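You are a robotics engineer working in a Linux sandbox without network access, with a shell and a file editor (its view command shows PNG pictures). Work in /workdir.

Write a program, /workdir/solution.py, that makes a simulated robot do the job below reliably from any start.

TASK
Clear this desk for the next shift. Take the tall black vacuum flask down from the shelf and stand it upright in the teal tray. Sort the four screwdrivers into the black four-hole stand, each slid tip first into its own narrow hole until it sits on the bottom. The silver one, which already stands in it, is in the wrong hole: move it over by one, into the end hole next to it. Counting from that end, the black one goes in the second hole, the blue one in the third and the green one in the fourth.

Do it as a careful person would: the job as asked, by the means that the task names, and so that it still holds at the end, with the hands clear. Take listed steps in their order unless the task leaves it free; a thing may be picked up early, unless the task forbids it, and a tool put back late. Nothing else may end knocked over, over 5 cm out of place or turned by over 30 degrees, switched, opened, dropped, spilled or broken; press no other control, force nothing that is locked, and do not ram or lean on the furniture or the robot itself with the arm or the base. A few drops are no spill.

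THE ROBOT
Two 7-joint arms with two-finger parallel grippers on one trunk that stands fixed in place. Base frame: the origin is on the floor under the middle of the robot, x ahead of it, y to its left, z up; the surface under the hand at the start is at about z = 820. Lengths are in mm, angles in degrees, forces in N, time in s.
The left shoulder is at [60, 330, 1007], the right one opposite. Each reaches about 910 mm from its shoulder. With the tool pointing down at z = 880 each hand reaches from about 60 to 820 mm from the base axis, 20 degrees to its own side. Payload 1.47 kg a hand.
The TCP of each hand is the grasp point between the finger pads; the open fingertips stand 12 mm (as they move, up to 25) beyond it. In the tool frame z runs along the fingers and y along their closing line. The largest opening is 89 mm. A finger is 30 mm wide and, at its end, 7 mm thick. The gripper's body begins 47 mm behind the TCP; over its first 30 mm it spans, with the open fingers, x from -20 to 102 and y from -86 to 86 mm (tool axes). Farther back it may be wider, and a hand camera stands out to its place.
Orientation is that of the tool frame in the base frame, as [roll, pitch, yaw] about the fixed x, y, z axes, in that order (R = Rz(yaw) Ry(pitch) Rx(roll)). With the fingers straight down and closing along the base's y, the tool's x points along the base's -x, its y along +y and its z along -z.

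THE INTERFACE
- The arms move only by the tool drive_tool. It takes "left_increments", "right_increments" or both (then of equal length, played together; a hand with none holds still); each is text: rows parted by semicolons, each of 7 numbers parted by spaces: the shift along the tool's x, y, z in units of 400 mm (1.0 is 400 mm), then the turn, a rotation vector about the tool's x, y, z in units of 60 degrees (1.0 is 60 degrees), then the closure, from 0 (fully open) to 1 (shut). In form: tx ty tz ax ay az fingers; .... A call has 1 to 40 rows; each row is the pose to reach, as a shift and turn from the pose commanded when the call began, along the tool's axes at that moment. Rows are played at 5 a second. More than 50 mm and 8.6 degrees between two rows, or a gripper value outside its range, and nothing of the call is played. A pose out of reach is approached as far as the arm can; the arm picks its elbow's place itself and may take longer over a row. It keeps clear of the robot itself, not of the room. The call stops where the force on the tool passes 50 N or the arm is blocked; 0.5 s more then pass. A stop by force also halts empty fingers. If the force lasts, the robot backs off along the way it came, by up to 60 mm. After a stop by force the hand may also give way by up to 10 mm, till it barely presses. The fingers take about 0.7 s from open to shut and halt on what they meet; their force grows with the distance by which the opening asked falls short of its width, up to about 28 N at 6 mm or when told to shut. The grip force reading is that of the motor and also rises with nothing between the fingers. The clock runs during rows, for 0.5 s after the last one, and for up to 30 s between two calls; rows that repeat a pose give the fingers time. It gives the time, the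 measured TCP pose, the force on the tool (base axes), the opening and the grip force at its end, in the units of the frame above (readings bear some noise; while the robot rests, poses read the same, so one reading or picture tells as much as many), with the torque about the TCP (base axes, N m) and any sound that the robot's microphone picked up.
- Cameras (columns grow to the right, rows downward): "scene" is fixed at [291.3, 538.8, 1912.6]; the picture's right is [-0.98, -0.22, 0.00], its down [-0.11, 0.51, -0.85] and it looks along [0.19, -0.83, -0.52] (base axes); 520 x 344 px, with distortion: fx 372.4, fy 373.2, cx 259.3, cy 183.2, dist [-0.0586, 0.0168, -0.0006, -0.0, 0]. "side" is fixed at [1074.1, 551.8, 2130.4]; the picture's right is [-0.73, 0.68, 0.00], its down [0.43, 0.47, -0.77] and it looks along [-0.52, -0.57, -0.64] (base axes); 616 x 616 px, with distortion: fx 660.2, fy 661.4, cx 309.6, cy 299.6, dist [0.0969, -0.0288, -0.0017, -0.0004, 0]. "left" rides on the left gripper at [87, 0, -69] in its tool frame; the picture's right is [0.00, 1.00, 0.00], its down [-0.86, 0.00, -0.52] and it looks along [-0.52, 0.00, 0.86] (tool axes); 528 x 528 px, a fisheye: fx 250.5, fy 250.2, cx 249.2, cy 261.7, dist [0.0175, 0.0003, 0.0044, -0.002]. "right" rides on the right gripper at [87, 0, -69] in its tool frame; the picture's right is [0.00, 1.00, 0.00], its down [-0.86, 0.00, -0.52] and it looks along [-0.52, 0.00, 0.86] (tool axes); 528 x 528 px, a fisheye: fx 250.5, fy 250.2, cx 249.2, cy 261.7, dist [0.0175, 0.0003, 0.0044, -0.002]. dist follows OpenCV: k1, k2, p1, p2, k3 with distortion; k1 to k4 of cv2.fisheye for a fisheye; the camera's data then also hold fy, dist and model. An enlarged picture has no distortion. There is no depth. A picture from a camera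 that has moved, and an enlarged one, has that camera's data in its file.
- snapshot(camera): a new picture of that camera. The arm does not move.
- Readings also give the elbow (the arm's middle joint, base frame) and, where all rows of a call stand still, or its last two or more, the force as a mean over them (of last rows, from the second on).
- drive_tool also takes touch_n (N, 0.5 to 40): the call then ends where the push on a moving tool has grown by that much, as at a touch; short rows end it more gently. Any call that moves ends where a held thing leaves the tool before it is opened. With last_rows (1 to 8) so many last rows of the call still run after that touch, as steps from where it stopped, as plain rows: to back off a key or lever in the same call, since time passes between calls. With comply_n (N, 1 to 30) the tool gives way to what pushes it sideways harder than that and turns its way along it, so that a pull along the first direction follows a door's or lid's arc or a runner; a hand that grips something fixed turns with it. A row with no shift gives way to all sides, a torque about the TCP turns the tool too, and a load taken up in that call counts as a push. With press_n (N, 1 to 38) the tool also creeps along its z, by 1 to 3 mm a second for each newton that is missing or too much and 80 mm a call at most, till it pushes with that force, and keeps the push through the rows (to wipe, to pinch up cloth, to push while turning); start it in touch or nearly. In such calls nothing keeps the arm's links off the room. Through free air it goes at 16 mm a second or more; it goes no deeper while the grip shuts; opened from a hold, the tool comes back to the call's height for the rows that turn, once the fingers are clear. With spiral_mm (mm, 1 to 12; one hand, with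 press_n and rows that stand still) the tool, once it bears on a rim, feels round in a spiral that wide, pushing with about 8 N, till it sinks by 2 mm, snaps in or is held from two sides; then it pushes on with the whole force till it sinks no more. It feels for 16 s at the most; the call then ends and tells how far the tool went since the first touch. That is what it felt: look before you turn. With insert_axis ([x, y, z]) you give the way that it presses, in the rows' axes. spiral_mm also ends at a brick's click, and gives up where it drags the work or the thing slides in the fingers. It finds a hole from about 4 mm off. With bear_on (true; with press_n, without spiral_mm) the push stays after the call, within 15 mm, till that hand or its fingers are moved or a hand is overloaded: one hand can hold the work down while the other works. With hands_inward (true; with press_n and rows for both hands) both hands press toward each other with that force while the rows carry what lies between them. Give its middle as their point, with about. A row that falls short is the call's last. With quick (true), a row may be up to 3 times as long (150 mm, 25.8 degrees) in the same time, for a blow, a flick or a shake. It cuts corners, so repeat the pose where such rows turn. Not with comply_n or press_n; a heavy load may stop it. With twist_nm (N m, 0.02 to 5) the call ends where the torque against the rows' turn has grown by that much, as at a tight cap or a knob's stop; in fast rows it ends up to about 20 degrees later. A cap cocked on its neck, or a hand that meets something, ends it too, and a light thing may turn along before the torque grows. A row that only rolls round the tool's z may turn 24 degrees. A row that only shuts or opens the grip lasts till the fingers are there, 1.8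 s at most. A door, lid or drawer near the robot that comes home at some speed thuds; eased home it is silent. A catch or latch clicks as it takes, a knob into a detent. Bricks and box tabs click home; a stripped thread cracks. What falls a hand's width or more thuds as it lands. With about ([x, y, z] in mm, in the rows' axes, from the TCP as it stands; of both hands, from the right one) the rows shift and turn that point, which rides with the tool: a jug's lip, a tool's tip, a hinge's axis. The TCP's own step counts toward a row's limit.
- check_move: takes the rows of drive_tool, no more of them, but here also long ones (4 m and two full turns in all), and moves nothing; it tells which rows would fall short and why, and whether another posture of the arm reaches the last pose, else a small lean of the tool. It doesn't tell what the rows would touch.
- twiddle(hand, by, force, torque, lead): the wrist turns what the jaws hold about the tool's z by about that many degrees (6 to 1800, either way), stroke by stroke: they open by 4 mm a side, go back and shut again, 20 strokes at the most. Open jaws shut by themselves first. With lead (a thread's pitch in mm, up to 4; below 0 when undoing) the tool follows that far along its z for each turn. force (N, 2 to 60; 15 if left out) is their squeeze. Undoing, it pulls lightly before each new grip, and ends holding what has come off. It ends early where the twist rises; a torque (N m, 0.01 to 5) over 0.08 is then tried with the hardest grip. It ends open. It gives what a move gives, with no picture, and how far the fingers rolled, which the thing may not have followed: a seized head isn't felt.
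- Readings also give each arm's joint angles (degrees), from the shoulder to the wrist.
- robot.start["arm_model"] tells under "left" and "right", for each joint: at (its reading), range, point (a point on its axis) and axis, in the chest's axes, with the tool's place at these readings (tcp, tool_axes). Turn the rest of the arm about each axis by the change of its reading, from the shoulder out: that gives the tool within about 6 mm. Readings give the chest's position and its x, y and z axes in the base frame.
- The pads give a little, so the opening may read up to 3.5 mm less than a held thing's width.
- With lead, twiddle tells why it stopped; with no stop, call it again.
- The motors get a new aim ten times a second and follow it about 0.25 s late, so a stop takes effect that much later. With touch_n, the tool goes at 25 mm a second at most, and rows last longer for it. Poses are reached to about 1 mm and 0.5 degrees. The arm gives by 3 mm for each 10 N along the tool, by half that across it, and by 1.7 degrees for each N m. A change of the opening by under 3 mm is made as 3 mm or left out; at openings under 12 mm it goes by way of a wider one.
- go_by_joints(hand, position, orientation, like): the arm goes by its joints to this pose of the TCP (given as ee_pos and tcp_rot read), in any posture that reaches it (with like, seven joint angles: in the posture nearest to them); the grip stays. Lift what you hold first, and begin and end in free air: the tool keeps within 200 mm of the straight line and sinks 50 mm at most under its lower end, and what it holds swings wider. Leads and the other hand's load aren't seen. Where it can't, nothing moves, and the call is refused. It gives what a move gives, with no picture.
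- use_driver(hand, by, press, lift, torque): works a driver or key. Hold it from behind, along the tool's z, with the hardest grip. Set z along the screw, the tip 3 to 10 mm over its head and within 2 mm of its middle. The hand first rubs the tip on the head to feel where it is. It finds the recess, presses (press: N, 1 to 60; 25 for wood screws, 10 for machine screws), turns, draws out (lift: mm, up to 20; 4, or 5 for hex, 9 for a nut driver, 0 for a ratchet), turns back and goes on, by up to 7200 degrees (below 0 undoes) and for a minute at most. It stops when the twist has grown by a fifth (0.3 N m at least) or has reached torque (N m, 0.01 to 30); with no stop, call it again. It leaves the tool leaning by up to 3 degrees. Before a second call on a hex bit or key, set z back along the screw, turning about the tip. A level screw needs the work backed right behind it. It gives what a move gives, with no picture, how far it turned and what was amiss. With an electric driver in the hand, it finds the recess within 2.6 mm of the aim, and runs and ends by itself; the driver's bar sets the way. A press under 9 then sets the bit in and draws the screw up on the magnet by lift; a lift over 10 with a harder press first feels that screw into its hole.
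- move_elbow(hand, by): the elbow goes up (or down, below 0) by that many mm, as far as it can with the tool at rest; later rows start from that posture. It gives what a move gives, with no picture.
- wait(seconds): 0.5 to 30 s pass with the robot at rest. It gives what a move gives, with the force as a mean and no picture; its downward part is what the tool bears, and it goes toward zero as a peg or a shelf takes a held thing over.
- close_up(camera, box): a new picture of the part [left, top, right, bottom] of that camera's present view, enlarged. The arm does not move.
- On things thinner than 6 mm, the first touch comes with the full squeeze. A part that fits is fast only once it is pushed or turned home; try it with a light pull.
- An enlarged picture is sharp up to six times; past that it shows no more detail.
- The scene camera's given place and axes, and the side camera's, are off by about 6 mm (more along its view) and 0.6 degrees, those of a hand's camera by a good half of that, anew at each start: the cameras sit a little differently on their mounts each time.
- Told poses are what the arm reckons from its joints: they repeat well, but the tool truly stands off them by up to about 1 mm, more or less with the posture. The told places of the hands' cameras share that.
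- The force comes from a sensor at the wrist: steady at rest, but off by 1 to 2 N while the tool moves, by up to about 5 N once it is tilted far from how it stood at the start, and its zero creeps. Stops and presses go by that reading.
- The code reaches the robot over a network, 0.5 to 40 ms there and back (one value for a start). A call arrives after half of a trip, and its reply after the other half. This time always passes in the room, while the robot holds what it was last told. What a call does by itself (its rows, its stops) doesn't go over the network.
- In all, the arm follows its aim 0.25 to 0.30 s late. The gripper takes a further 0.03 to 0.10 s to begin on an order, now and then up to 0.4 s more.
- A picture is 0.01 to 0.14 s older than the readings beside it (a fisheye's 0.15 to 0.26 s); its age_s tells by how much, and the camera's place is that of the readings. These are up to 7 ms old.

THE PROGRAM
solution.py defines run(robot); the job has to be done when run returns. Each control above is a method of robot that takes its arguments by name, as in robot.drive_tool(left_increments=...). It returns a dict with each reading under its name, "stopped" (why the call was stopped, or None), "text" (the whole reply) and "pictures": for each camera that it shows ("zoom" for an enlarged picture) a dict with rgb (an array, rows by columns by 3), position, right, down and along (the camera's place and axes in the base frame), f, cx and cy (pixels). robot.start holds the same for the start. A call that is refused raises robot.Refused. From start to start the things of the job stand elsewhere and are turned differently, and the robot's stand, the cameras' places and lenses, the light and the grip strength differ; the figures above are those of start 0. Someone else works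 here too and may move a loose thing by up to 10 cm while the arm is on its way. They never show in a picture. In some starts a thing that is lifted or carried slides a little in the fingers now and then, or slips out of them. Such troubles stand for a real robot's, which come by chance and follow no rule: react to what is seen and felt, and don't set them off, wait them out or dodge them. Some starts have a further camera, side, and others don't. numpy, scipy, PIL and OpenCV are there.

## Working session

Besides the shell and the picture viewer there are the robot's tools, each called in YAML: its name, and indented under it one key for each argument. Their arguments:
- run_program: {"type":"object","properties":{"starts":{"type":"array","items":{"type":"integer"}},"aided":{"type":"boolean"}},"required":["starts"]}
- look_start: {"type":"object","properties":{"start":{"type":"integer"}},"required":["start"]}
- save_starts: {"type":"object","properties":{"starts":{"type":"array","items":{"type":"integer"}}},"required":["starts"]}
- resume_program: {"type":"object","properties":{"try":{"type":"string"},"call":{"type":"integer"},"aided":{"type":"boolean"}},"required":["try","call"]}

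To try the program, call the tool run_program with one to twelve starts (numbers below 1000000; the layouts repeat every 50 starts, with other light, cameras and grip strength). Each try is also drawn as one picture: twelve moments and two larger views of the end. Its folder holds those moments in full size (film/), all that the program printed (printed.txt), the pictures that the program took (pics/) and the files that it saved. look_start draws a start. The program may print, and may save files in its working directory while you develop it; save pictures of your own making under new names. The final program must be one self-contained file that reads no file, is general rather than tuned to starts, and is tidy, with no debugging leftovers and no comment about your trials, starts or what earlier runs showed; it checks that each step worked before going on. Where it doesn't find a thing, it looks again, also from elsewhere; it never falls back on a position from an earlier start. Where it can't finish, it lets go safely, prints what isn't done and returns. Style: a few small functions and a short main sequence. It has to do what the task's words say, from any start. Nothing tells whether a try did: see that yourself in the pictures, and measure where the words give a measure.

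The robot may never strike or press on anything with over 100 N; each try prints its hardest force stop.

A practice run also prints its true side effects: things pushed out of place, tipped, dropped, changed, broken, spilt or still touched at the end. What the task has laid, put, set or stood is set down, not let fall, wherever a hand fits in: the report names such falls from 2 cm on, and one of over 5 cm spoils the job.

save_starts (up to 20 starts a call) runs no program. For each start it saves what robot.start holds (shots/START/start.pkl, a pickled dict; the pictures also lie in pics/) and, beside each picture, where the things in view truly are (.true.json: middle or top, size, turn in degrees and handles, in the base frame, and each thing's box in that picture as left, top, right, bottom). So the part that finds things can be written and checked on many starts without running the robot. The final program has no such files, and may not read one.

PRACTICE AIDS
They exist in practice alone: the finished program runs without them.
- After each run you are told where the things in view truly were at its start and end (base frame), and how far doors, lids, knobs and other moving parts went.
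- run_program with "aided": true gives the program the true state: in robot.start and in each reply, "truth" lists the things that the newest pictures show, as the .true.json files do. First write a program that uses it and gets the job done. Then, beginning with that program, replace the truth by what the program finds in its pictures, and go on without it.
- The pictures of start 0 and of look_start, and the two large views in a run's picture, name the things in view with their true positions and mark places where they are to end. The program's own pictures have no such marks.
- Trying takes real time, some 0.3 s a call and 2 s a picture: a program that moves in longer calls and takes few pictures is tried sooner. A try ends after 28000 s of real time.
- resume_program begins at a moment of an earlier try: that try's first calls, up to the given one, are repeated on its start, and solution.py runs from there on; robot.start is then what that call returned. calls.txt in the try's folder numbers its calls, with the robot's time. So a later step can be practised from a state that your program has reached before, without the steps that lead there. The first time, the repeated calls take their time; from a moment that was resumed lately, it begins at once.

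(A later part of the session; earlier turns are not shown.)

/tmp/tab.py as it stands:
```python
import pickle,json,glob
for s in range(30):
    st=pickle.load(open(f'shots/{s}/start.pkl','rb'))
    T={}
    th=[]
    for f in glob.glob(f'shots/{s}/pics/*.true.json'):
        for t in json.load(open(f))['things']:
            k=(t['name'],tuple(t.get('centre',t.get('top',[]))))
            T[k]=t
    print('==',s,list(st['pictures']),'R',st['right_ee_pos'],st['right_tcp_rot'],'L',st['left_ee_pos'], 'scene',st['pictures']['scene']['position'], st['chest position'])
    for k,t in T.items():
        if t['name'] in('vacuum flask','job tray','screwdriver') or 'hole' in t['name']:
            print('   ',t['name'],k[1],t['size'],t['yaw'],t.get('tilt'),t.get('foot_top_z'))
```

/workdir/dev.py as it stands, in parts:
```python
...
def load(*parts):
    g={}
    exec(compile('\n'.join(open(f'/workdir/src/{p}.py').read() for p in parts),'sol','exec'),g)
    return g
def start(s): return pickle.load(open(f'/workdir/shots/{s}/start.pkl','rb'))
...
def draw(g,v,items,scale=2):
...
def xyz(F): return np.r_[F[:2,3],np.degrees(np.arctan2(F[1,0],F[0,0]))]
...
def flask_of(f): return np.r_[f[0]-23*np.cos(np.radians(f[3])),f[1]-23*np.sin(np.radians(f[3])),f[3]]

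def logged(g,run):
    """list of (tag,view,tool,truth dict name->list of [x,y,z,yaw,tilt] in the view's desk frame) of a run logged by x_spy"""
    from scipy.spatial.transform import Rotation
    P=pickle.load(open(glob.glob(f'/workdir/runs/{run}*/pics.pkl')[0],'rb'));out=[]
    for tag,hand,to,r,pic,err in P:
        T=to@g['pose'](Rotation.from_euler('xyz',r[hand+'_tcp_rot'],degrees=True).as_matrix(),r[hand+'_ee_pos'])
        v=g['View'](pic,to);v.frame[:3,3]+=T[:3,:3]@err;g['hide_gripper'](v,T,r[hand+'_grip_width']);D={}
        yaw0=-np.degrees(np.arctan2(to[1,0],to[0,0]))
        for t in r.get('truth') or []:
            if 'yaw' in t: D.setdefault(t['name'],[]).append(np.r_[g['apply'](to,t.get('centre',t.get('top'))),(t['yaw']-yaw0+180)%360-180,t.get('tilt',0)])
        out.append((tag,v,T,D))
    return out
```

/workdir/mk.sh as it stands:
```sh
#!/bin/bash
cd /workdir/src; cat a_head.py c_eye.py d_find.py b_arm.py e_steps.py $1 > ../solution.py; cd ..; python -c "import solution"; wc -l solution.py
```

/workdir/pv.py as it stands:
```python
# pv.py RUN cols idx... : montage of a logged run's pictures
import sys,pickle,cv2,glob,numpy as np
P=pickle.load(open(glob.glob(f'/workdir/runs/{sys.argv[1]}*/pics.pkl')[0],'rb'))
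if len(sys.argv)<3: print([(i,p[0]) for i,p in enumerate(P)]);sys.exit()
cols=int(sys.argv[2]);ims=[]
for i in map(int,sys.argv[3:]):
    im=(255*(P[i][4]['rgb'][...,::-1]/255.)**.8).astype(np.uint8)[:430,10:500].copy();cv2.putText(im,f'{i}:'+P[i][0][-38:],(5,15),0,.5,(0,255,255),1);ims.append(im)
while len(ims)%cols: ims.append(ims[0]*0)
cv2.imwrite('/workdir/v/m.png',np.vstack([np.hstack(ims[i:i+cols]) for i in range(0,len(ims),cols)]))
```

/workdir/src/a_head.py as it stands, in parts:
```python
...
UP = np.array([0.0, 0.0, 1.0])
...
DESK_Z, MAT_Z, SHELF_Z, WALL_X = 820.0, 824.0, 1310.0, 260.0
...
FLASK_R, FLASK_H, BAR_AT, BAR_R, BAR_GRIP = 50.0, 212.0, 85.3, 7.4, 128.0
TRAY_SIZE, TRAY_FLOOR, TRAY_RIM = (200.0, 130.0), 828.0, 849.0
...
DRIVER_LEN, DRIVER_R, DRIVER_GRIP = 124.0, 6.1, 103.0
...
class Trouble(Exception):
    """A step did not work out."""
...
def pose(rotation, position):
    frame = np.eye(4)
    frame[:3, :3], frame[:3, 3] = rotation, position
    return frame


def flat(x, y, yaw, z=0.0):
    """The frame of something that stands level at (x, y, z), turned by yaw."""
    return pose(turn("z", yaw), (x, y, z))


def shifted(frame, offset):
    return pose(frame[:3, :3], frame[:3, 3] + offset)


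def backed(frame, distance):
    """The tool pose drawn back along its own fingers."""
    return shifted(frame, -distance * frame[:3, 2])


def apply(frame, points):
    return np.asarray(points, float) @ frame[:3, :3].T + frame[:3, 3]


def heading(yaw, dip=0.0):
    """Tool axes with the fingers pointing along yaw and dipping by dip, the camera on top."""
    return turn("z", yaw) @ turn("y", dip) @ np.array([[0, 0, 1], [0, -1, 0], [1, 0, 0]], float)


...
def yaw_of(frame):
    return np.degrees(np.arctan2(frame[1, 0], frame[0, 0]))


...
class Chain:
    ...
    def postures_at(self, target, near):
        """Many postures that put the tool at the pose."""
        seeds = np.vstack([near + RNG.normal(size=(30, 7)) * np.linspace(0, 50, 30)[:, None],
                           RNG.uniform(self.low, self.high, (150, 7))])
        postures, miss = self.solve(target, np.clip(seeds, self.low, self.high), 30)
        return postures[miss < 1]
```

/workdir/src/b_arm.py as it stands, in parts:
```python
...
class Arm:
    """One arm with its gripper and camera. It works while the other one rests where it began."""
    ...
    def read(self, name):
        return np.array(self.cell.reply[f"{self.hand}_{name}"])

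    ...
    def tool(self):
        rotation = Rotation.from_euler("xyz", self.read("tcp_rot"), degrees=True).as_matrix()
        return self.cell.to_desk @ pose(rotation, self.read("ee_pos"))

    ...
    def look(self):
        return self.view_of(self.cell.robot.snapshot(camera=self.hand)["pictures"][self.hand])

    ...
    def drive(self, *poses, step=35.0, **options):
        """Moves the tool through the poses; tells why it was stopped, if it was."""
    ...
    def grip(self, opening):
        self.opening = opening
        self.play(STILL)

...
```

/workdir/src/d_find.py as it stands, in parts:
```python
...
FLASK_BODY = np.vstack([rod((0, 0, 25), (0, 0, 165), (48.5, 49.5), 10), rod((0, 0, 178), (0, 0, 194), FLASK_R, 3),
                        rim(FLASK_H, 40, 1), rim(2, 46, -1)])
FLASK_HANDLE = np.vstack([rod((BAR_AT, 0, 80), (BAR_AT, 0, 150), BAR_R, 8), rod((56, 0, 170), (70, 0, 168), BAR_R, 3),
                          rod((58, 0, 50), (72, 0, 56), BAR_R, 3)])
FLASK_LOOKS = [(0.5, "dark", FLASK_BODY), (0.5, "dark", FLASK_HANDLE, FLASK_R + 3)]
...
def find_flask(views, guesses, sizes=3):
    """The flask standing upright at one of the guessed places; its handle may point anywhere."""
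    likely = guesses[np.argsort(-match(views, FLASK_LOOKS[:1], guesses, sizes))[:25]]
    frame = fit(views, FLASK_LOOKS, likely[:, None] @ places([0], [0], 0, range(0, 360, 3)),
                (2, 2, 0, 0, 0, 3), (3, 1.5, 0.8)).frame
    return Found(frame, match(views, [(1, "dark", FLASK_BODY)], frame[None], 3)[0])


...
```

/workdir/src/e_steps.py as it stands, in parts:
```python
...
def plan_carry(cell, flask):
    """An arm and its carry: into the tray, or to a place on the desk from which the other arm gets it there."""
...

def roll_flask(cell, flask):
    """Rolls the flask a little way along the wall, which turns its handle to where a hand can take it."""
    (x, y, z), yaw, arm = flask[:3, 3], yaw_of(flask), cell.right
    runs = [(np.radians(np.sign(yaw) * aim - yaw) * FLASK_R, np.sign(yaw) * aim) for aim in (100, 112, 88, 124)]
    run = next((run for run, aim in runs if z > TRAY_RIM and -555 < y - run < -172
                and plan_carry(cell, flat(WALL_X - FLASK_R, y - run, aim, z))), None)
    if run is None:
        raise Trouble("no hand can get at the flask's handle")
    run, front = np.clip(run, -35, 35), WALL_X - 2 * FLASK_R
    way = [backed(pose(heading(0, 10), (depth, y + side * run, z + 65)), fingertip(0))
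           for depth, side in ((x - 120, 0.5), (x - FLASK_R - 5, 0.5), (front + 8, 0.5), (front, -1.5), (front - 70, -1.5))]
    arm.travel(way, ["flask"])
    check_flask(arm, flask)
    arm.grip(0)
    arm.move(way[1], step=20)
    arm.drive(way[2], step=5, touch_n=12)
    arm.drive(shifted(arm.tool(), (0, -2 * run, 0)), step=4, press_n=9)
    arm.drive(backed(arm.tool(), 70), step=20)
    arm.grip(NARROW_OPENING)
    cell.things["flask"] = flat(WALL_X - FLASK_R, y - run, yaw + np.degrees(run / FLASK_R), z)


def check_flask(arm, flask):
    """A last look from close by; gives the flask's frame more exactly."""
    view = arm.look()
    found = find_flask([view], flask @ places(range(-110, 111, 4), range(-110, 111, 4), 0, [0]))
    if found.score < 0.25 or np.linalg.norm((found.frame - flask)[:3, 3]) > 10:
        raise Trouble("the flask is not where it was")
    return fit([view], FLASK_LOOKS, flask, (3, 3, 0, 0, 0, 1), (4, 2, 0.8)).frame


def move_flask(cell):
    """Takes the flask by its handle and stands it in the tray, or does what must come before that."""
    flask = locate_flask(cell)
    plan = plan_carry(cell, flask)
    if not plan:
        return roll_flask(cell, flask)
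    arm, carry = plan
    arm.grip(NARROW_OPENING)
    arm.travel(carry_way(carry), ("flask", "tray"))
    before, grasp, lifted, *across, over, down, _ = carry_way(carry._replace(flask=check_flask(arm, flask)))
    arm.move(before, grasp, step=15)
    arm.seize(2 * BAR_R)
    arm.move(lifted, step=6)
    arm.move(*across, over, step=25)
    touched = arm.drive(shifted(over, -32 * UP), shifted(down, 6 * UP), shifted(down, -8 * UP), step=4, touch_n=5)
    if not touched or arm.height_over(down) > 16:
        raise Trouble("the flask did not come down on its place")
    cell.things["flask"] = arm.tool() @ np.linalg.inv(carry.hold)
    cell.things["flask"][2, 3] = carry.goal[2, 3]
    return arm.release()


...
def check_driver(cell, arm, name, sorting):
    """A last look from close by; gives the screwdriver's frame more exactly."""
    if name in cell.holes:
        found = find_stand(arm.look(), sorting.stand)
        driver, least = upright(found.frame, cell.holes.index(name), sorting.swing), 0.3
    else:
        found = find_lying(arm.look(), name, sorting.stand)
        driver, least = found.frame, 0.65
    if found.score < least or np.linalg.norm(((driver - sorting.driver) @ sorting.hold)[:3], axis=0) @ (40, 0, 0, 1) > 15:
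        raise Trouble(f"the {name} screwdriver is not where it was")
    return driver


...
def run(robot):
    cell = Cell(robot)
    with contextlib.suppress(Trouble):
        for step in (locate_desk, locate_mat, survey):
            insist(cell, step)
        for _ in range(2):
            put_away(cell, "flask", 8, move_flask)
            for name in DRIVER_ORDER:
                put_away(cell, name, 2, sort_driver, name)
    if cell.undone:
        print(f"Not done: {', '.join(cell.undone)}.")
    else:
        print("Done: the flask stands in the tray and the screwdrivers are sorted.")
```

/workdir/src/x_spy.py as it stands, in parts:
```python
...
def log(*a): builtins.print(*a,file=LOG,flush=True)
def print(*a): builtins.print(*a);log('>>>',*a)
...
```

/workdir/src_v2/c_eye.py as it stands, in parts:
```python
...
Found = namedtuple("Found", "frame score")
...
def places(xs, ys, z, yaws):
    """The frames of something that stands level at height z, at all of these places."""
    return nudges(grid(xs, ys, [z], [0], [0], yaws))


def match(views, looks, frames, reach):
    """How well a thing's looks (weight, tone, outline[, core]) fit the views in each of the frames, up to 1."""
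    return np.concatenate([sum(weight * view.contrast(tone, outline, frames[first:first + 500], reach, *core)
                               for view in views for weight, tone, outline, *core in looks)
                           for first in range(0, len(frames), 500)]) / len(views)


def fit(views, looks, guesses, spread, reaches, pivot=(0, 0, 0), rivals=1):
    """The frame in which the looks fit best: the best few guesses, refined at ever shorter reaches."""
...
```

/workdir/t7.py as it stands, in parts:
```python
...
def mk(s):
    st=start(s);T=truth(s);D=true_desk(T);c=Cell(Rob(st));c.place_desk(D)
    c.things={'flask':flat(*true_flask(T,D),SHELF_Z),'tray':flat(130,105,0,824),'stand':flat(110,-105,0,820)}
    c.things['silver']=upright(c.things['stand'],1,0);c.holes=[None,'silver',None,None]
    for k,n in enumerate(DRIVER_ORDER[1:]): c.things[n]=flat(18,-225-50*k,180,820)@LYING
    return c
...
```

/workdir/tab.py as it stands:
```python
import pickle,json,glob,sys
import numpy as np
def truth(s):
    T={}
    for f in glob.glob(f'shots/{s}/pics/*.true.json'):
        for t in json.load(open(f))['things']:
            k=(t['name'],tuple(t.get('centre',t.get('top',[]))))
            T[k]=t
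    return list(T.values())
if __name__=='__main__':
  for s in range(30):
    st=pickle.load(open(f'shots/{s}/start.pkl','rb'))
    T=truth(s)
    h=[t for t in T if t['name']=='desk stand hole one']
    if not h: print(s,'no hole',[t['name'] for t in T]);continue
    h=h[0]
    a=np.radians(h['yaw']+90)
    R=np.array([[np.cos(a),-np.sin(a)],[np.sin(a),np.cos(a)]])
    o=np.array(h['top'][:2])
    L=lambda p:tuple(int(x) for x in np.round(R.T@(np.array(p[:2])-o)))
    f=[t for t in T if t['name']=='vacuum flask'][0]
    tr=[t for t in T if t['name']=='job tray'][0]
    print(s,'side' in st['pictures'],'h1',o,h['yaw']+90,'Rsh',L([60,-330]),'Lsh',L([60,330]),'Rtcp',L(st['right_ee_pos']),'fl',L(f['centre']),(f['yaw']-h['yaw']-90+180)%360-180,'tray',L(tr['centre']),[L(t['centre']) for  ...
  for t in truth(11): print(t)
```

```bash
cd /workdir && sed -i "s#runs/{sys.argv\[1\]}\*/#runs/{sys.argv[1]}/#" pv.py && sed -i "s#runs/{run}\*/pics.pkl#runs/{run}/pics.pkl#" dev.py && cat > t21.py <<'E'
from dev import *
import cv2,os
g=load('a_head','c_eye','d_find');globals().update(g)
ims=[]
for d in sorted(glob.glob('runs/02[3-9]_*')+glob.glob('runs/01[78]_*')):
    if not os.path.exists(d+'/pics.pkl'): continue
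    for tag,v,T,D in logged(g,os.path.basename(d)):
        if 'check_flask' not in tag or 'vacuum flask' not in D: continue
        f=D['vacuum flask'][0];F=flat(*flask_of(f),f[2]-106)
        found=find_flask([v],F@places(range(-110,111,4),range(-110,111,4),0,[0]))
        loc=fit([v],FLASK_LOOKS,F,(3,3,0,0,0,1),(4,2,.8));body=match([v],[(1,'dark',FLASK_BODY)],loc.frame[None],3)[0]
        off=[fit([v],FLASK_LOOKS,shifted(F,o),(3,3,0,0,0,1),(4,2,.8)) for o in ((0,25,0),(0,-25,0),(-25,0,0),(0,50,0),(0,-50,0),(-50,0,0),(0,90,0),(0,-90,0))]
        off=[o.score for o in off if np.linalg.norm((o.frame-F)[:3,3])>14]
        gs=match([v],FLASK_LOOKS,found.frame[None],2)[0]
        if np.linalg.norm((found.frame-F)[:3,3])>6 or loc.score<.62 or max(off)>.38: print(d[5:],tag[:22],xyz(F).round(),'global',(xyz(found.frame)-xyz(F)).round(),f'{found.score:.2f} {gs:.2f} local',(xyz(loc.frame)-xyz(F)).round(),f'{loc.score:.2f} body {body:.2f} off {max(off):.2f}')
        if d.endswith('t101') and not ims: ims=[draw(g,v,[(FLASK_BODY,found.frame),(FLASK_HANDLE,found.frame)],1),draw(g,v,[(FLASK_BODY,loc.frame),(FLASK_HANDLE,loc.frame)],1)]
cv2.imwrite('v/m.png',np.hstack(ims)[:400])
E
python t21.py
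```

```text
017_start11 61 move_flask/check_fl [ 185. -405.  -81.] global [-2. -1.  2.] 0.67 0.76 local [-1.  0.  0.] 0.76 body 0.68 off 0.41
017_start11 116 move_flask/check_f [ 102. -451. -105.] global [-3.  1.  1.] 0.68 0.79 local [-3.  1.  1.] 0.79 body 0.68 off 0.40
017_start5 45 move_flask/check_fl [ 193. -188.  -90.] global [ 2. -1. -1.] 0.36 0.57 local [ 2. -1. -2.] 0.57 body 0.36 off 0.28
017_start6 27 move_flask/roll_fla [ 196. -250.  -47.] global [-2.  1.  1.] 0.81 0.70 local [-2.  1.  1.] 0.70 body 0.81 off 0.48
018_start10 46 move_flask/check_fl [ 194. -211.  -79.] global [ 1.  0. -3.] 0.39 0.56 local [ 1. -0. -3.] 0.55 body 0.39 off 0.27
018_start12 34 move_flask/check_fl [ 185. -293.  -75.] global [-2.  0.  1.] 0.51 0.58 local [-1.  1. -1.] 0.58 body 0.53 off 0.30
018_start14 30 move_flask/roll_fla [ 196. -268.   50.] global [-1. -1.  1.] 0.79 0.69 local [-1. -1.  1.] 0.69 body 0.79 off 0.40
018_start23 33 move_flask/check_fl [ 178. -386.   91.] global [-3.  1. -0.] 0.67 0.78 local [-3.  1.  1.] 0.79 body 0.68 off 0.53
018_start3 46 move_flask/roll_fla [ 207. -243.   89.] global [-2. -0. -0.] 0.76 0.80 local [-2. -0. -0.] 0.80 body 0.76 off 0.46
018_start9 33 move_flask/check_fl [ 198. -281.  -81.] global [-3.  1.  2.] 0.55 0.62 local [ 0.  2. -1.] 0.60 body 0.54 off 0.24
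023_start26 42 move_flask/check_fl [ 187. -243.  -62.] global [-2. -1.  0.] 0.38 0.47 local [-0. -0. -1.] 0.46 body 0.36 off 0.27
023_start29 46 move_flask/check_fl [ 190. -285.  -92.] global [-2. -0.  3.] 0.63 0.71 local [-1. -0.  1.] 0.71 body 0.61 off 0.40
023_start56 38 move_flask/roll_fla [ 183. -254.  -48.] global [-1.  0.  0.] 0.84 0.66 local [-1.  0.  0.] 0.66 body 0.84 off 0.48
023_start71 39 move_flask/roll_fla [ 189. -272.   50.] global [-1.  2.  0.] 0.90 0.73 local [1. 0. 2.] 0.72 body 0.91 off 0.41
024_start100 38 move_flask/roll_fla [ 187. -246.   76.] global [-3.  1. -1.] 0.82 0.88 local [-2.  0.  0.] 0.88 body 0.82 off 0.49
024_start100 72 move_flask/roll_fla [ 209. -263.   94.] global [-3.  0. -1.] 0.82 0.92 local [-2. -0.  1.] 0.92 body 0.85 off 0.54
024_start100 184 move_flask/roll_fl [ 210. -267.   99.] global [-2.  1. -2.] 0.78 0.88 local [-2.  0. -0.] 0.89 body 0.79 off 0.52
024_start100 226 move_flask/roll_fl [ 209. -266.   98.] global [-3.  2. -2.] 0.79 0.89 local [-2.  1. -1.] 0.90 body 0.82 off 0.53
024_start100 260 move_flask/roll_fl [ 210. -267.   99.] global [-3.  1. -2.] 0.78 0.89 local [-3.  1. -1.] 0.88 body 0.81 off 0.53
024_start100 476 move_flask/roll_fl [ 210. -265.   98.] global [-3.  1. -2.] 0.83 0.91 local [-3.  1. -1.] 0.92 body 0.84 off 0.54
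024_start101 40 move_flask/check_fl [ 192. -236.  -59.] global [ 56. -21. -58.] 0.31 0.35 local [ 2.  2. -1.] 0.37 body 0.29 off 0.32
024_start101 70 move_flask/roll_fla [ 192. -236.  -59.] global [-2. -0.  1.] 0.86 0.78 local [-1.  0.  1.] 0.81 body 0.88 off 0.58
024_start1010 41 move_flask/check_fl [ 191. -214.  -79.] global [ 3.  0. -3.] 0.39 0.55 local [ 2.  0. -2.] 0.56 body 0.41 off 0.21
024_start155 43 move_flask/check_fl [ 194. -190.  -90.] global [-0.  2. -0.] 0.29 0.57 local [ 0.  2. -0.] 0.58 body 0.30 off 0.36
024_start2023 44 move_flask/check_fl [ 177. -390.   91.] global [-1.  1. -4.] 0.64 0.73 local [-1.  1. -4.] 0.73 body 0.64 off 0.49
```

View /workdir/v/m.png

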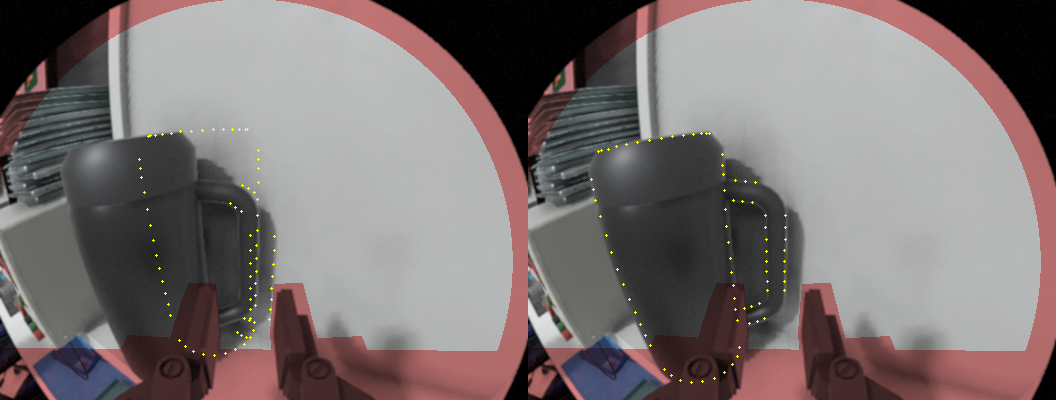

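```bash
cd /workdir && python - <<'E'
def sub(f,a,b):
    s=open(f).read();assert s.count(a)==1,(f,a,s.count(a));open(f,'w').write(s.replace(a,b))
E='src/e_steps.py'
s=open(E).read();a=s.index('def check_flask');b=s.index('def move_flask')
s=s[:a]+'''def check_flask(arm, flask):
    """A last look from close by; gives the flask's frame more exactly."""
    views = [arm.look()]
    rival = find_flask(views, flask @ places(range(-110, 111, 4), range(-110, 111, 4), 0, [0])).frame
    here, elsewhere = (fit(views, FLASK_LOOKS, guess, (3, 3, 0, 0, 0, 1), (4, 2, 0.8)) for guess in (flask, rival))
    found = elsewhere if elsewhere.score > here.score + 0.1 else here
    if found.score < 0.25 or mismatch(found.frame, flask, [(0, 0, 0), (BAR_AT, 0, 0)]) > 12:
        raise Trouble("the flask is not where it was")
    return found.frame


'''+s[b:]
a=s.index('def roll_flask');b=s.index('    way = [backed(pose(heading(0, 10)')
s=s[:a]+'''def rolled(flask, run):
    """The flask's frame once it has rolled that far to the right along the wall."""
    return flat(WALL_X - FLASK_R, flask[1, 3] - run, yaw_of(flask) + np.degrees(run / FLASK_R), flask[2, 3])


def plan_roll(cell, flask):
    """How far the flask has to roll for a hand to get at its handle, also if it should roll a little short."""
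    yaw = yaw_of(flask)
    runs = [np.radians(np.sign(yaw) * aim - yaw) * FLASK_R for aim in (102, 112, 92, 122, 82)]
    runs = [run for run in runs if abs(run) > 9 and -555 < flask[1, 3] - run < -172 and flask[2, 3] > TRAY_RIM]
    for short, run in itertools.product((6, 0), runs):
        if all(plan_carry(cell, rolled(flask, part)) for part in {run, run - short * np.sign(run)}):
            return run
    raise Trouble("no hand can get at the flask's handle")


def roll_flask(cell, flask):
    """Rolls the flask a little way along the wall, which turns its handle to where a hand can take it."""
    (x, y, z), arm = flask[:3, 3], cell.right
    run, front = np.clip(plan_roll(cell, flask), -35, 35), WALL_X - 2 * FLASK_R
'''+s[b:]
open(E,'w').write(s)
sub(E,'''flat(WALL_X - FLASK_R, y - run, yaw + np.degrees(run / FLASK_R), z)''','rolled(flask, run)')
sub(E,'''np.linalg.norm(((driver - sorting.driver) @ sorting.hold)[:3], axis=0) @ (40, 0, 0, 1) > 15''','''mismatch(driver, sorting.driver, [40 * UP, DRIVER_LEN * UP]) > 15''')
sub(E,'"flask", 8, move_flask','"flask", 12, move_flask')
sub(E,'name, 2, sort_driver','name, 3, sort_driver')
sub('src/a_head.py','''def heading(''','''def mismatch(first, second, points):
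    """How far apart two frames put these points, at the most."""
    return np.linalg.norm(apply(first, points) - apply(second, points), axis=1).max()


def heading(''')
sub('src/a_head.py','(150, 7)','(330, 7)')
E
cat > t22.py <<'E'
from t7 import *
import sys,os
rng=np.random.default_rng(3)
for s in range(int(sys.argv[1]),30,2):
    c=mk(s);f=c.things['flask'];out=[xyz(f).round().astype(int).tolist()];t=time.time()
    for k in range(7):
        p=plan_carry(c,f)
        if p: out.append(f'{p[0].hand[0]} z{p[1].goal[2,3]:.0f}');break
        try: run=np.clip(plan_roll(c,f),-35,35)
        except Trouble: out.append('NO');break
        f=c.things['flask']=rolled(f,run-np.sign(run)*rng.uniform(1,6));out.append(f'roll {run:.0f}->{yaw_of(f):.0f}')
    print(s,*out,f'{time.time()-t:.0f}s',flush=True)
E
python t22.py 0 > v/a.txt & python t22.py 1 > v/b.txt; wait; sort -n v/a.txt v/b.txt
```

```text
0 [188, -244, 76] roll 31->110 r z828 1s
1 [192, -235, -59] roll -35->-97 r z828 1s
2 [199, -357, 98] r z828 0s
3 [208, -242, 89] roll 29->119 r z828 2s
4 [197, -331, 70] r z828 0s
5 [197, -189, -90] r z828 0s
6 [194, -249, -47] roll -35->-85 r z828 1s
7 [210, -316, -81] r z828 0s
8 [199, -227, -90] r z828 0s
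9 [198, -279, -81] r z828 0s
10 [191, -212, -79] r z828 0s
11 [184, -404, -80] r z820 5s
12 [189, -295, -74] r z828 0s
13 [208, -423, 108] r z820 2s
14 [198, -266, 50] roll 35->84 r z828 1s
15 [210, -299, -82] r z828 0s
16 [200, -318, 70] roll 28->98 r z828 1s
17 [210, -329, 110] r z828 0s
18 [208, -368, -79] r z828 0s
19 [197, -276, -51] roll -35->-85 r z828 1s
20 [196, -372, -78] r z828 0s
21 [190, -267, 50] roll 35->86 r z828 1s
22 [192, -280, -72] r z828 0s
23 [181, -385, 91] r z820 3s
24 [196, -295, -79] r z828 0s
25 [210, -349, -106] r z828 0s
26 [190, -240, -62] r z828 0s
27 [210, -286, -101] r z828 0s
28 [198, -475, 69] roll 29->100 r z820 10s
29 [192, -285, -92] r z828 0s
```

```bash
cd /workdir && cat > src/x_dist.py <<'E'

# ---- development fault injection
FAULTS={522:['tray55','drop_look:black','miss:blue'],516:['tray125','drop_lift:blue','late:green'],471:['slip_flask','drop_over:green','early:black'],486:['late_flask','drop_lift:silver','miss3:black'],532:['early_flask','drop_look:silver','drop_over:blue']}
TODO=[];NOW=['']
def fire(f):
    if f in TODO: TODO.remove(f);log('>>> FAULT',f);return True
def wrap(name,fn):
    old=globals()[name];new=lambda *a,**k:fn(old,*a,**k);new.__code__=new.__code__.replace(co_name='wrapped');globals()[name]=new
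def f_locate(old,cell):
    f=old(cell)
    for d in (55,125):
        if fire(f'tray{d}'): cell.things['tray']=shifted(cell.things['tray'],(0,d,0))
    return shifted(f,(0,-40,0)) if fire('early_flask') else f
wrap('locate_flask',f_locate)
def f_check(old,arm,flask):
    f=old(arm,flask)
    return shifted(f,(0,22,0)) if fire('late_flask') else f
wrap('check_flask',f_check)
def f_sort(old,cell,name): NOW[0]=name;return old(cell,name)
wrap('sort_driver',f_sort)
def f_search(old,cell,name,*a):
    f=old(cell,name,*a);return shifted(f,(20,0,0)) if fire('early:'+name) else f
wrap('search',f_search)
def f_checkd(old,cell,arm,name,sorting):
    f=old(cell,arm,name,sorting);return shifted(f,(0,-22,0)) if fire('late:'+name) else f
wrap('check_driver',f_checkd)
def spill(arm):
    t,arm.trail=arm.trail,[];arm.grip(30);arm.grip(0);arm.trail=t
N=[0]
def f_stand(old,view,last):
    f=old(view,last);arm=[a for a in SPY.cell.arms if a.trail]
    if arm:
        if fire('drop_look:'+NOW[0]): spill(arm[0])
        if fire('miss3:'+NOW[0]): N[0]=3
        if fire('miss:'+NOW[0]): N[0]=1
        if N[0]: N[0]-=1;return Found(shifted(f.frame,(15,0,0)),f.score)
    return f
wrap('find_stand',f_stand)
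_mv=Arm.move
def mv(self,*p,**k):
    _mv(self,*p,**k);caller=sys._getframe(1).f_code.co_name
    if self.trail:
        if caller=='move_flask' and fire('slip_flask'): self.drive(shifted(self.tool(),(0,0,-18)),step=6);spill(self)
        if caller=='sort_driver' and fire('drop_lift:'+NOW[0]): spill(self)
        if caller=='slide_in' and self.tool()[2,3]<1040 and abs(self.tool()[2,2])<.6 and fire('drop_over:'+NOW[0]): spill(self)
mv.__code__=mv.__code__.replace(co_name='wrapped');Arm.move=mv
_run2=run
def run(robot):
    x=[t for t in robot.start['truth'] if t['name']=='vacuum flask'][0]['centre'][0]
    TODO.extend(FAULTS[min(FAULTS,key=lambda k:abs(k-x))]);_run2(robot)
E
./mk.sh "x_spy.py x_dist.py"
```

```text
1254 solution.py
```

run_program:
  starts: [79,207,1010,25,27]
  aided: true

```text
start 79: the program ran to its end; ended at 501 s after 319 calls; force stops 0; side effects: desk stand driver1 was dropped, not set down; picture: runs/025_start79/film.png
truly, at the start (base frame, mm): vacuum flask middle [522.0, -682.0, 1416.0], turned -137.0 degrees; job tray middle [771.0, -346.0, 836.0], turned -135.0 degrees; screwdriver middle [622.0, -471.0, 890.0], turned -135.0 degrees; desk stand hole one top [640.0, -449.0, 828.0], turned -135.0 degrees; screwdriver middle [473.0, -515.0, 826.0], turned -135.0 degrees; desk stand hole two top [619.0, -470.0, 828.0], turned -135.0 degrees; screwdriver middle [437.0, -550.0, 826.0], turned -135.0 degrees; desk stand hole three top [598.0, -491.0, 828.0], turned -135.0 degrees; screwdriver middle [402.0, -586.0, 826.0], turned -135.0 degrees; desk stand hole four top [576.0, -513.0, 828.0], turned -135.0 degrees; light bar wall switch middle [398.0, -879.0, 1067.0], turned to 12.0 degrees (shut -12.0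, open 12.0); solder reel middle [226.0, -1117.0, 1353.0], turned -135.0 degrees; ceramic fuse middle [64.0, -771.0, 824.0], turned -115.0 degrees; solder reel middle [226.0, -1117.0, 1379.0], turned -95.0 degrees; lithium cell middle [230.0, -930.0, 852.0], turned -135.0 degrees; contact plate middle [106.0, -884.0, 832.0], turned -135.0 degrees
truly, at the end (base frame, mm): vacuum flask middle [760.0, -361.0, 934.0], turned -115.0 degrees; job tray middle [771.0, -346.0, 836.0], turned -135.0 degrees; screwdriver middle [640.0, -447.0, 890.0], turned -107.0 degrees; desk stand hole one top [640.0, -449.0, 828.0], turned -135.0 degrees; screwdriver middle [498.0, -579.0, 827.0], turned 131.0 degrees; desk stand hole two top [619.0, -471.0, 828.0], turned -135.0 degrees; screwdriver middle [600.0, -491.0, 890.0], turned 131.0 degrees; desk stand hole three top [597.0, -492.0, 828.0], turned -135.0 degrees; screwdriver middle [575.0, -514.0, 890.0], turned 6.0 degrees; desk stand hole four top [576.0, -513.0, 828.0], turned -135.0 degrees; screwdriver stand middle [608.0, -481.0, 857.0], turned -135.0 degrees; hot air wand cord middle [742.0, -375.0, 1198.0]; shelf power supply power switch middle [659.0, -410.0, 1335.0], turned to 12.0 degrees (shut -12.0, open 12.0); shelf power supply output button middle [611.0, -459.0, 1378.0], slid to -0.0 (shut 0.0, open 3.0); shelf power supply voltage dial middle [645.0, -415.0, 1374.0], turned to 120.0 degrees (shut 0.0, open 240.0)
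truly, parts that move: light bar wall switch turns from -12 (shut) to 12 (open) degrees: 12 at the start, 12 to 12 on the way, 12 at the end; shelf power supply output button slides from 0 (shut) to 3 (open) mm: -0 at the start, -0 to -0 on the way, -0 at the end; shelf power supply power switch turns from -12 (shut) to 12 (open) degrees: 12 at the start, 12 to 12 on the way, 12 at the end; shelf power supply voltage dial turns from 0 (shut) to 240 (open) degrees: 120 at the start, 120 to 120 on the way, 120 at the end; wide rework station iron heat dial turns from 0 (shut) to 240 (open) degrees: 0 at the start, 0 to 0 on the way, 0 at the end; stereo microscope focus knob turns from 0 (shut) to 240 (open) degrees: 0 at the start, 0 to 0 on the way, 0 at the end; stereo microscope ring light switch turns from -12 (shut) to 12 (open) degrees: -12 at the start, -12 to -12 on the way, -12 at the end; wide rework station iron switch turns from -12 (shut) to 12 (open) degrees: -12 at the start, -12 to -12 on the way, -12 at the end
Trouble: the flask did not come down on its place.
Trouble: the right hand lost what it held.
Trouble: the black screwdriver is not where it was.
Trouble: the black screwdriver is not where it was.
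Trouble: no hand can get the black screwdriver to its hole.
Trouble: no hand can get the black screwdriver to its hole.
Trouble: no hand can get the black screwdriver to its hole.
Not done: black.

start 207: the program ran to its end; ended at 478 s after 353 calls; force stops 0; side effects: none; picture: runs/025_start207/film.png
truly, at the start (base frame, mm): vacuum flask middle [516.0, -719.0, 1416.0], turned -126.0 degrees; job tray middle [771.0, -346.0, 836.0], turned -135.0 degrees; screwdriver middle [622.0, -471.0, 890.0], turned -135.0 degrees; desk stand hole one top [640.0, -449.0, 828.0], turned -135.0 degrees; screwdriver middle [473.0, -515.0, 826.0], turned -135.0 degrees; desk stand hole two top [619.0, -470.0, 828.0], turned -135.0 degrees; screwdriver middle [437.0, -550.0, 826.0], turned -135.0 degrees; desk stand hole three top [598.0, -491.0, 828.0], turned -135.0 degrees; screwdriver middle [402.0, -586.0, 826.0], turned -135.0 degrees; desk stand hole four top [576.0, -513.0, 828.0], turned -135.0 degrees; light bar wall switch middle [398.0, -879.0, 1067.0], turned to 12.0 degrees (shut -12.0, open 12.0); solder reel middle [226.0, -1117.0, 1353.0], turned -135.0 degrees; ceramic fuse middle [64.0, -771.0, 824.0], turned -115.0 degrees; solder reel middle [226.0, -1117.0, 1379.0], turned -95.0 degrees; lithium cell middle [230.0, -930.0, 852.0], turned -135.0 degrees; contact plate middle [106.0, -884.0, 832.0], turned -135.0 degrees
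truly, at the end (base frame, mm): vacuum flask middle [762.0, -357.0, 934.0], turned -114.0 degrees; job tray middle [771.0, -346.0, 836.0], turned -135.0 degrees; screwdriver middle [637.0, -449.0, 890.0], turned -140.0 degrees; desk stand hole one top [639.0, -450.0, 828.0], turned -135.0 degrees; screwdriver middle [619.0, -472.0, 890.0], turned 163.0 degrees; desk stand hole two top [618.0, -471.0, 828.0], turned -135.0 degrees; screwdriver middle [454.0, -593.0, 827.0], turned 43.0 degrees; desk stand hole three top [597.0, -492.0, 828.0], turned -135.0 degrees; screwdriver middle [577.0, -511.0, 890.0], turned -160.0 degrees; desk stand hole four top [576.0, -513.0, 828.0], turned -135.0 degrees; screwdriver stand middle [608.0, -482.0, 857.0], turned -135.0 degrees; hot air wand cord middle [742.0, -375.0, 1198.0]; shelf power supply power switch middle [659.0, -410.0, 1335.0], turned to 12.0 degrees (shut -12.0, open 12.0); shelf power supply output button middle [611.0, -459.0, 1378.0], slid to -0.0 (shut 0.0, open 3.0); shelf power supply voltage dial middle [645.0, -415.0, 1374.0], turned to 120.0 degrees (shut 0.0, open 240.0)
truly, parts that move: light bar wall switch turns from -12 (shut) to 12 (open) degrees: 12 at the start, 12 to 12 on the way, 12 at the end; shelf power supply output button slides from 0 (shut) to 3 (open) mm: -0 at the start, -0 to -0 on the way, -0 at the end; shelf power supply power switch turns from -12 (shut) to 12 (open) degrees: 12 at the start, 12 to 12 on the way, 12 at the end; shelf power supply voltage dial turns from 0 (shut) to 240 (open) degrees: 120 at the start, 120 to 120 on the way, 120 at the end; wide rework station iron heat dial turns from 0 (shut) to 240 (open) degrees: 0 at the start, 0 to 0 on the way, 0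 at the end; stereo microscope focus knob turns from 0 (shut) to 240 (open) degrees: 0 at the start, 0 to 0 on the way, 0 at the end; stereo microscope ring light switch turns from -12 (shut) to 12 (open) degrees: -12 at the start, -12 to -12 on the way, -12 at the end; wide rework station iron switch turns from -12 (shut) to 12 (open) degrees: -12 at the start, -12 to -12 on the way, -12 at the end
Trouble: the right hand lost what it held.
Trouble: no hand can get the blue screwdriver to its hole.
Trouble: no hand can get the blue screwdriver to its hole.
Trouble: the right arm fell short of its aim: out of reach.
Trouble: the blue one is nowhere to be seen.
Trouble: the blue one is nowhere to be seen.
Trouble: the blue one is nowhere to be seen.
Not done: blue.

start 1010: the program ran to its end; ended at 349 s after 241 calls; force stops 0; side effects: none; picture: runs/025_start1010/film.png
truly, at the start (base frame, mm): vacuum flask middle [471.0, -598.0, 1416.0], turned -124.0 degrees; job tray middle [665.0, -311.0, 836.0], turned -135.0 degrees; screwdriver middle [516.0, -435.0, 890.0], turned -135.0 degrees; desk stand hole one top [534.0, -414.0, 828.0], turned -135.0 degrees; screwdriver middle [366.0, -480.0, 826.0], turned -135.0 degrees; desk stand hole two top [513.0, -435.0, 828.0], turned -135.0 degrees; screwdriver middle [331.0, -515.0, 826.0], turned -135.0 degrees; desk stand hole three top [491.0, -456.0, 828.0], turned -135.0 degrees; screwdriver middle [296.0, -550.0, 826.0], turned -135.0 degrees; desk stand hole four top [470.0, -477.0, 828.0], turned -135.0 degrees; light bar wall switch middle [292.0, -844.0, 1067.0], turned to 12.0 degrees (shut -12.0, open 12.0); solder reel middle [120.0, -1082.0, 1353.0], turned -135.0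 degrees; solder reel middle [120.0, -1082.0, 1379.0], turned -95.0 degrees; lithium cell middle [124.0, -894.0, 852.0], turned -135.0 degrees; solder reel middle [74.0, -1128.0, 1353.0], turned -125.0 degrees
truly, at the end (base frame, mm): vacuum flask middle [641.0, -315.0, 934.0], turned -119.0 degrees; job tray middle [665.0, -311.0, 836.0], turned -135.0 degrees; screwdriver middle [533.0, -411.0, 890.0], turned -137.0 degrees; desk stand hole one top [534.0, -414.0, 828.0], turned -135.0 degrees; screwdriver middle [516.0, -434.0, 890.0], turned 130.0 degrees; desk stand hole two top [513.0, -435.0, 828.0], turned -135.0 degrees; screwdriver middle [493.0, -454.0, 890.0], turned 130.0 degrees; desk stand hole three top [491.0, -456.0, 828.0], turned -135.0 degrees; screwdriver middle [470.0, -475.0, 889.0], turned 45.0 degrees; desk stand hole four top [470.0, -477.0, 828.0], turned -135.0 degrees; screwdriver stand middle [502.0, -445.0, 857.0], turned -135.0 degrees; hot air wand cord middle [637.0, -340.0, 1198.0]; shelf power supply power switch middle [553.0, -374.0, 1335.0], turned to 12.0 degrees (shut -12.0, open 12.0); shelf power supply output button middle [505.0, -423.0, 1378.0], slid to -0.0 (shut 0.0, open 3.0); shelf power supply voltage dial middle [539.0, -379.0, 1374.0], turned to 120.0 degrees (shut 0.0, open 240.0)
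truly, parts that move: light bar wall switch turns from -12 (shut) to 12 (open) degrees: 12 at the start, 12 to 12 on the way, 12 at the end; shelf power supply output button slides from 0 (shut) to 3 (open) mm: -0 at the start, -0 to -0 on the way, -0 at the end; shelf power supply voltage dial turns from 0 (shut) to 240 (open) degrees: 120 at the start, 120 to 120 on the way, 120 at the end; shelf power supply power switch turns from -12 (shut) to 12 (open) degrees: 12 at the start, 12 to 12 on the way, 12 at the end; wide rework station iron heat dial turns from 0 (shut) to 240 (open) degrees: 0 at the start, 0 to 0 on the way, 0 at the end; stereo microscope focus knob turns from 0 (shut) to 240 (open) degrees: 0 at the start, 0 to 0 on the way, 0 at the end; stereo microscope ring light switch turns from -12 (shut) to 12 (open) degrees: -12 at the start, -12 to -12 on the way, -12 at the end; wide rework station iron switch turns from -12 (shut) to 12 (open) degrees: -12 at the start, -12 to -12 on the way, -12 at the end
Trouble: the black screwdriver is not where it was.
Trouble: the right hand lost what it held.
Done: the flask stands in the tray and the screwdrivers are sorted.

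start 25: the program ran to its end; ended at 676 s after 431 calls; force stops 0; side effects: none; picture: runs/025_start25/film.png
truly, at the start (base frame, mm): vacuum flask middle [486.0, -735.0, 1416.0], turned -151.0 degrees; job tray middle [771.0, -346.0, 836.0], turned -135.0 degrees; screwdriver middle [622.0, -471.0, 890.0], turned -135.0 degrees; desk stand hole one top [640.0, -449.0, 828.0], turned -135.0 degrees; screwdriver middle [473.0, -515.0, 826.0], turned -135.0 degrees; desk stand hole two top [619.0, -470.0, 828.0], turned -135.0 degrees; screwdriver middle [437.0, -550.0, 826.0], turned -135.0 degrees; desk stand hole three top [598.0, -491.0, 828.0], turned -135.0 degrees; screwdriver middle [402.0, -586.0, 826.0], turned -135.0 degrees; desk stand hole four top [576.0, -513.0, 828.0], turned -135.0 degrees; solder reel middle [226.0, -1117.0, 1353.0], turned -135.0 degrees; ceramic fuse middle [64.0, -771.0, 824.0], turned -115.0 degrees; solder reel middle [226.0, -1117.0, 1379.0], turned -95.0 degrees; lithium cell middle [230.0, -930.0, 852.0], turned -135.0 degrees; contact plate middle [106.0, -884.0, 832.0], turned -135.0 degrees
truly, at the end (base frame, mm): vacuum flask middle [756.0, -358.0, 934.0], turned -115.0 degrees; job tray middle [771.0, -346.0, 836.0], turned -135.0 degrees; screwdriver middle [638.0, -438.0, 914.0], turned 144.0 degrees; desk stand hole one top [643.0, -451.0, 828.0], turned -137.0 degrees; screwdriver middle [621.0, -475.0, 890.0], turned 64.0 degrees; desk stand hole two top [621.0, -472.0, 828.0], turned -137.0 degrees; screwdriver middle [599.0, -495.0, 889.0], turned 134.0 degrees; desk stand hole three top [599.0, -493.0, 828.0], turned -137.0 degrees; screwdriver middle [576.0, -514.0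, 890.0], turned 68.0 degrees; desk stand hole four top [578.0, -513.0, 828.0], turned -137.0 degrees; screwdriver stand middle [610.0, -482.0, 857.0], turned -137.0 degrees; hot air wand cord middle [742.0, -375.0, 1198.0]; shelf power supply power switch middle [659.0, -410.0, 1335.0], turned to 12.0 degrees (shut -12.0, open 12.0); shelf power supply output button middle [611.0, -459.0, 1378.0], slid to -0.0 (shut 0.0, open 3.0); shelf power supply voltage dial middle [645.0, -415.0, 1374.0], turned to 120.0 degrees (shut 0.0, open 240.0)
truly, parts that move: shelf power supply output button slides from 0 (shut) to 3 (open) mm: -0 at the start, -0 to -0 on the way, -0 at the end; shelf power supply power switch turns from -12 (shut) to 12 (open) degrees: 12 at the start, 12 to 12 on the way, 12 at the end; shelf power supply voltage dial turns from 0 (shut) to 240 (open) degrees: 120 at the start, 120 to 120 on the way, 120 at the end; wide rework station iron heat dial turns from 0 (shut) to 240 (open) degrees: 0 at the start, 0 to 0 on the way, 0 at the end; stereo microscope focus knob turns from 0 (shut) to 240 (open) degrees: 0 at the start, 0 to 0 on the way, 0 at the end; stereo microscope ring light switch turns from -12 (shut) to 12 (open) degrees: -12 at the start, -12 to -12 on the way, -12 at the end; wide rework station iron switch turns from -12 (shut) to 12 (open) degrees: -12 at the start, -12 to -12 on the way, -12 at the end; light bar wall switch turns from -12 (shut) to 12 (open) degrees: 12 at the start, 12 to 12 on the way, 12 at the end
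Trouble: the right hand shut to 0 mm, not to 15.
Trouble: the right hand lost what it held.
Trouble: the silver screwdriver is not where it was.
Trouble: the silver screwdriver is not where it was.
Trouble: the right hand shut to 0 mm, not to 12.
Trouble: the silver screwdriver is in the black one's hole.
Trouble: the silver screwdriver is in the black one's hole.
Trouble: the silver screwdriver is not where it was.
Trouble: the silver screwdriver is not where it was.
Trouble: the black screwdriver did not go into its hole.
Not done: silver.

start 27: the program ran to its end; ended at 954 s after 719 calls; force stops 0; side effects: none; picture: runs/025_start27/film.png
truly, at the start (base frame, mm): vacuum flask middle [532.0, -692.0, 1416.0], turned -146.0 degrees; job tray middle [771.0, -346.0, 836.0], turned -135.0 degrees; screwdriver middle [622.0, -471.0, 890.0], turned -135.0 degrees; desk stand hole one top [640.0, -449.0, 828.0], turned -135.0 degrees; screwdriver middle [473.0, -515.0, 826.0], turned -135.0 degrees; desk stand hole two top [619.0, -470.0, 828.0], turned -135.0 degrees; screwdriver middle [437.0, -550.0, 826.0], turned -135.0 degrees; desk stand hole three top [598.0, -491.0, 828.0], turned -135.0 degrees; screwdriver middle [402.0, -586.0, 826.0], turned -135.0 degrees; desk stand hole four top [576.0, -513.0, 828.0], turned -135.0 degrees; light bar wall switch middle [398.0, -879.0, 1067.0], turned to 12.0 degrees (shut -12.0, open 12.0); solder reel middle [226.0, -1117.0, 1353.0], turned -135.0 degrees; ceramic fuse middle [64.0, -771.0, 824.0], turned -115.0 degrees; solder reel middle [226.0, -1117.0, 1379.0], turned -95.0 degrees; lithium cell middle [230.0, -930.0, 852.0], turned -135.0 degrees; contact plate middle [106.0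, -884.0, 832.0], turned -135.0 degrees
truly, at the end (base frame, mm): vacuum flask middle [767.0, -363.0, 934.0], turned -117.0 degrees; job tray middle [771.0, -346.0, 836.0], turned -135.0 degrees; screwdriver middle [489.0, -575.0, 827.0], turned -87.0 degrees; desk stand hole one top [652.0, -449.0, 828.0], turned -138.0 degrees; screwdriver middle [488.0, -510.0, 826.0], turned 43.0 degrees; desk stand hole two top [630.0, -469.0, 828.0], turned -138.0 degrees; screwdriver middle [643.0, -491.0, 919.0], turned 171.0 degrees; desk stand hole three top [608.0, -489.0, 828.0], turned -138.0 degrees; screwdriver middle [585.0, -512.0, 889.0], turned 73.0 degrees; desk stand hole four top [586.0, -509.0, 828.0], turned -138.0 degrees; screwdriver stand middle [619.0, -479.0, 857.0], turned -138.0 degrees; hot air wand cord middle [743.0, -375.0, 1198.0]; shelf power supply power switch middle [659.0, -410.0, 1335.0], turned to 12.0 degrees (shut -12.0, open 12.0); shelf power supply output button middle [611.0, -459.0, 1378.0], slid to -0.0 (shut 0.0, open 3.0); shelf power supply voltage dial middle [645.0, -415.0, 1374.0], turned to 120.0 degrees (shut 0.0, open 240.0)
truly, parts that move: light bar wall switch turns from -12 (shut) to 12 (open) degrees: 12 at the start, 12 to 12 on the way, 12 at the end; shelf power supply output button slides from 0 (shut) to 3 (open) mm: -0 at the start, -0 to -0 on the way, -0 at the end; shelf power supply power switch turns from -12 (shut) to 12 (open) degrees: 12 at the start, 12 to 12 on the way, 12 at the end; shelf power supply voltage dial turns from 0 (shut) to 240 (open) degrees: 120 at the start, 120 to 120 on the way, 120 at the end; wide rework station iron heat dial turns from 0 (shut) to 240 (open) degrees: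 0 at the start, 0 to 0 on the way, 0 at the end; stereo microscope focus knob turns from 0 (shut) to 240 (open) degrees: 0 at the start, 0 to 0 on the way, 0 at the end; stereo microscope ring light switch turns from -12 (shut) to 12 (open) degrees: -12 at the start, -12 to -12 on the way, -12 at the end; wide rework station iron switch turns from -12 (shut) to 12 (open) degrees: -12 at the start, -12 to -12 on the way, -12 at the end
Trouble: the flask is not where it was.
Trouble: the right hand lost what it held.
Trouble: the silver screwdriver is not where it was.
Trouble: the silver screwdriver is not where it was.
Trouble: the black screwdriver is not where it was.
Trouble: the black screwdriver is not where it was.
Trouble: the black one is nowhere to be seen.
Trouble: the right hand lost what it held.
Trouble: the blue one is nowhere to be seen.
Trouble: the blue one is nowhere to be seen.
Trouble: the silver screwdriver is not where it was.
Trouble: the silver screwdriver is not where it was.
Trouble: the silver screwdriver is not where it was.
Trouble: the black screwdriver did not go into its hole.
Trouble: the black screwdriver is not where it was.
Trouble: the black screwdriver is not where it was.
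Trouble: the blue one is nowhere to be seen.
Trouble: the blue one is nowhere to be seen.
Trouble: the blue one is nowhere to be seen.
Not done: silver, black, blue.
```

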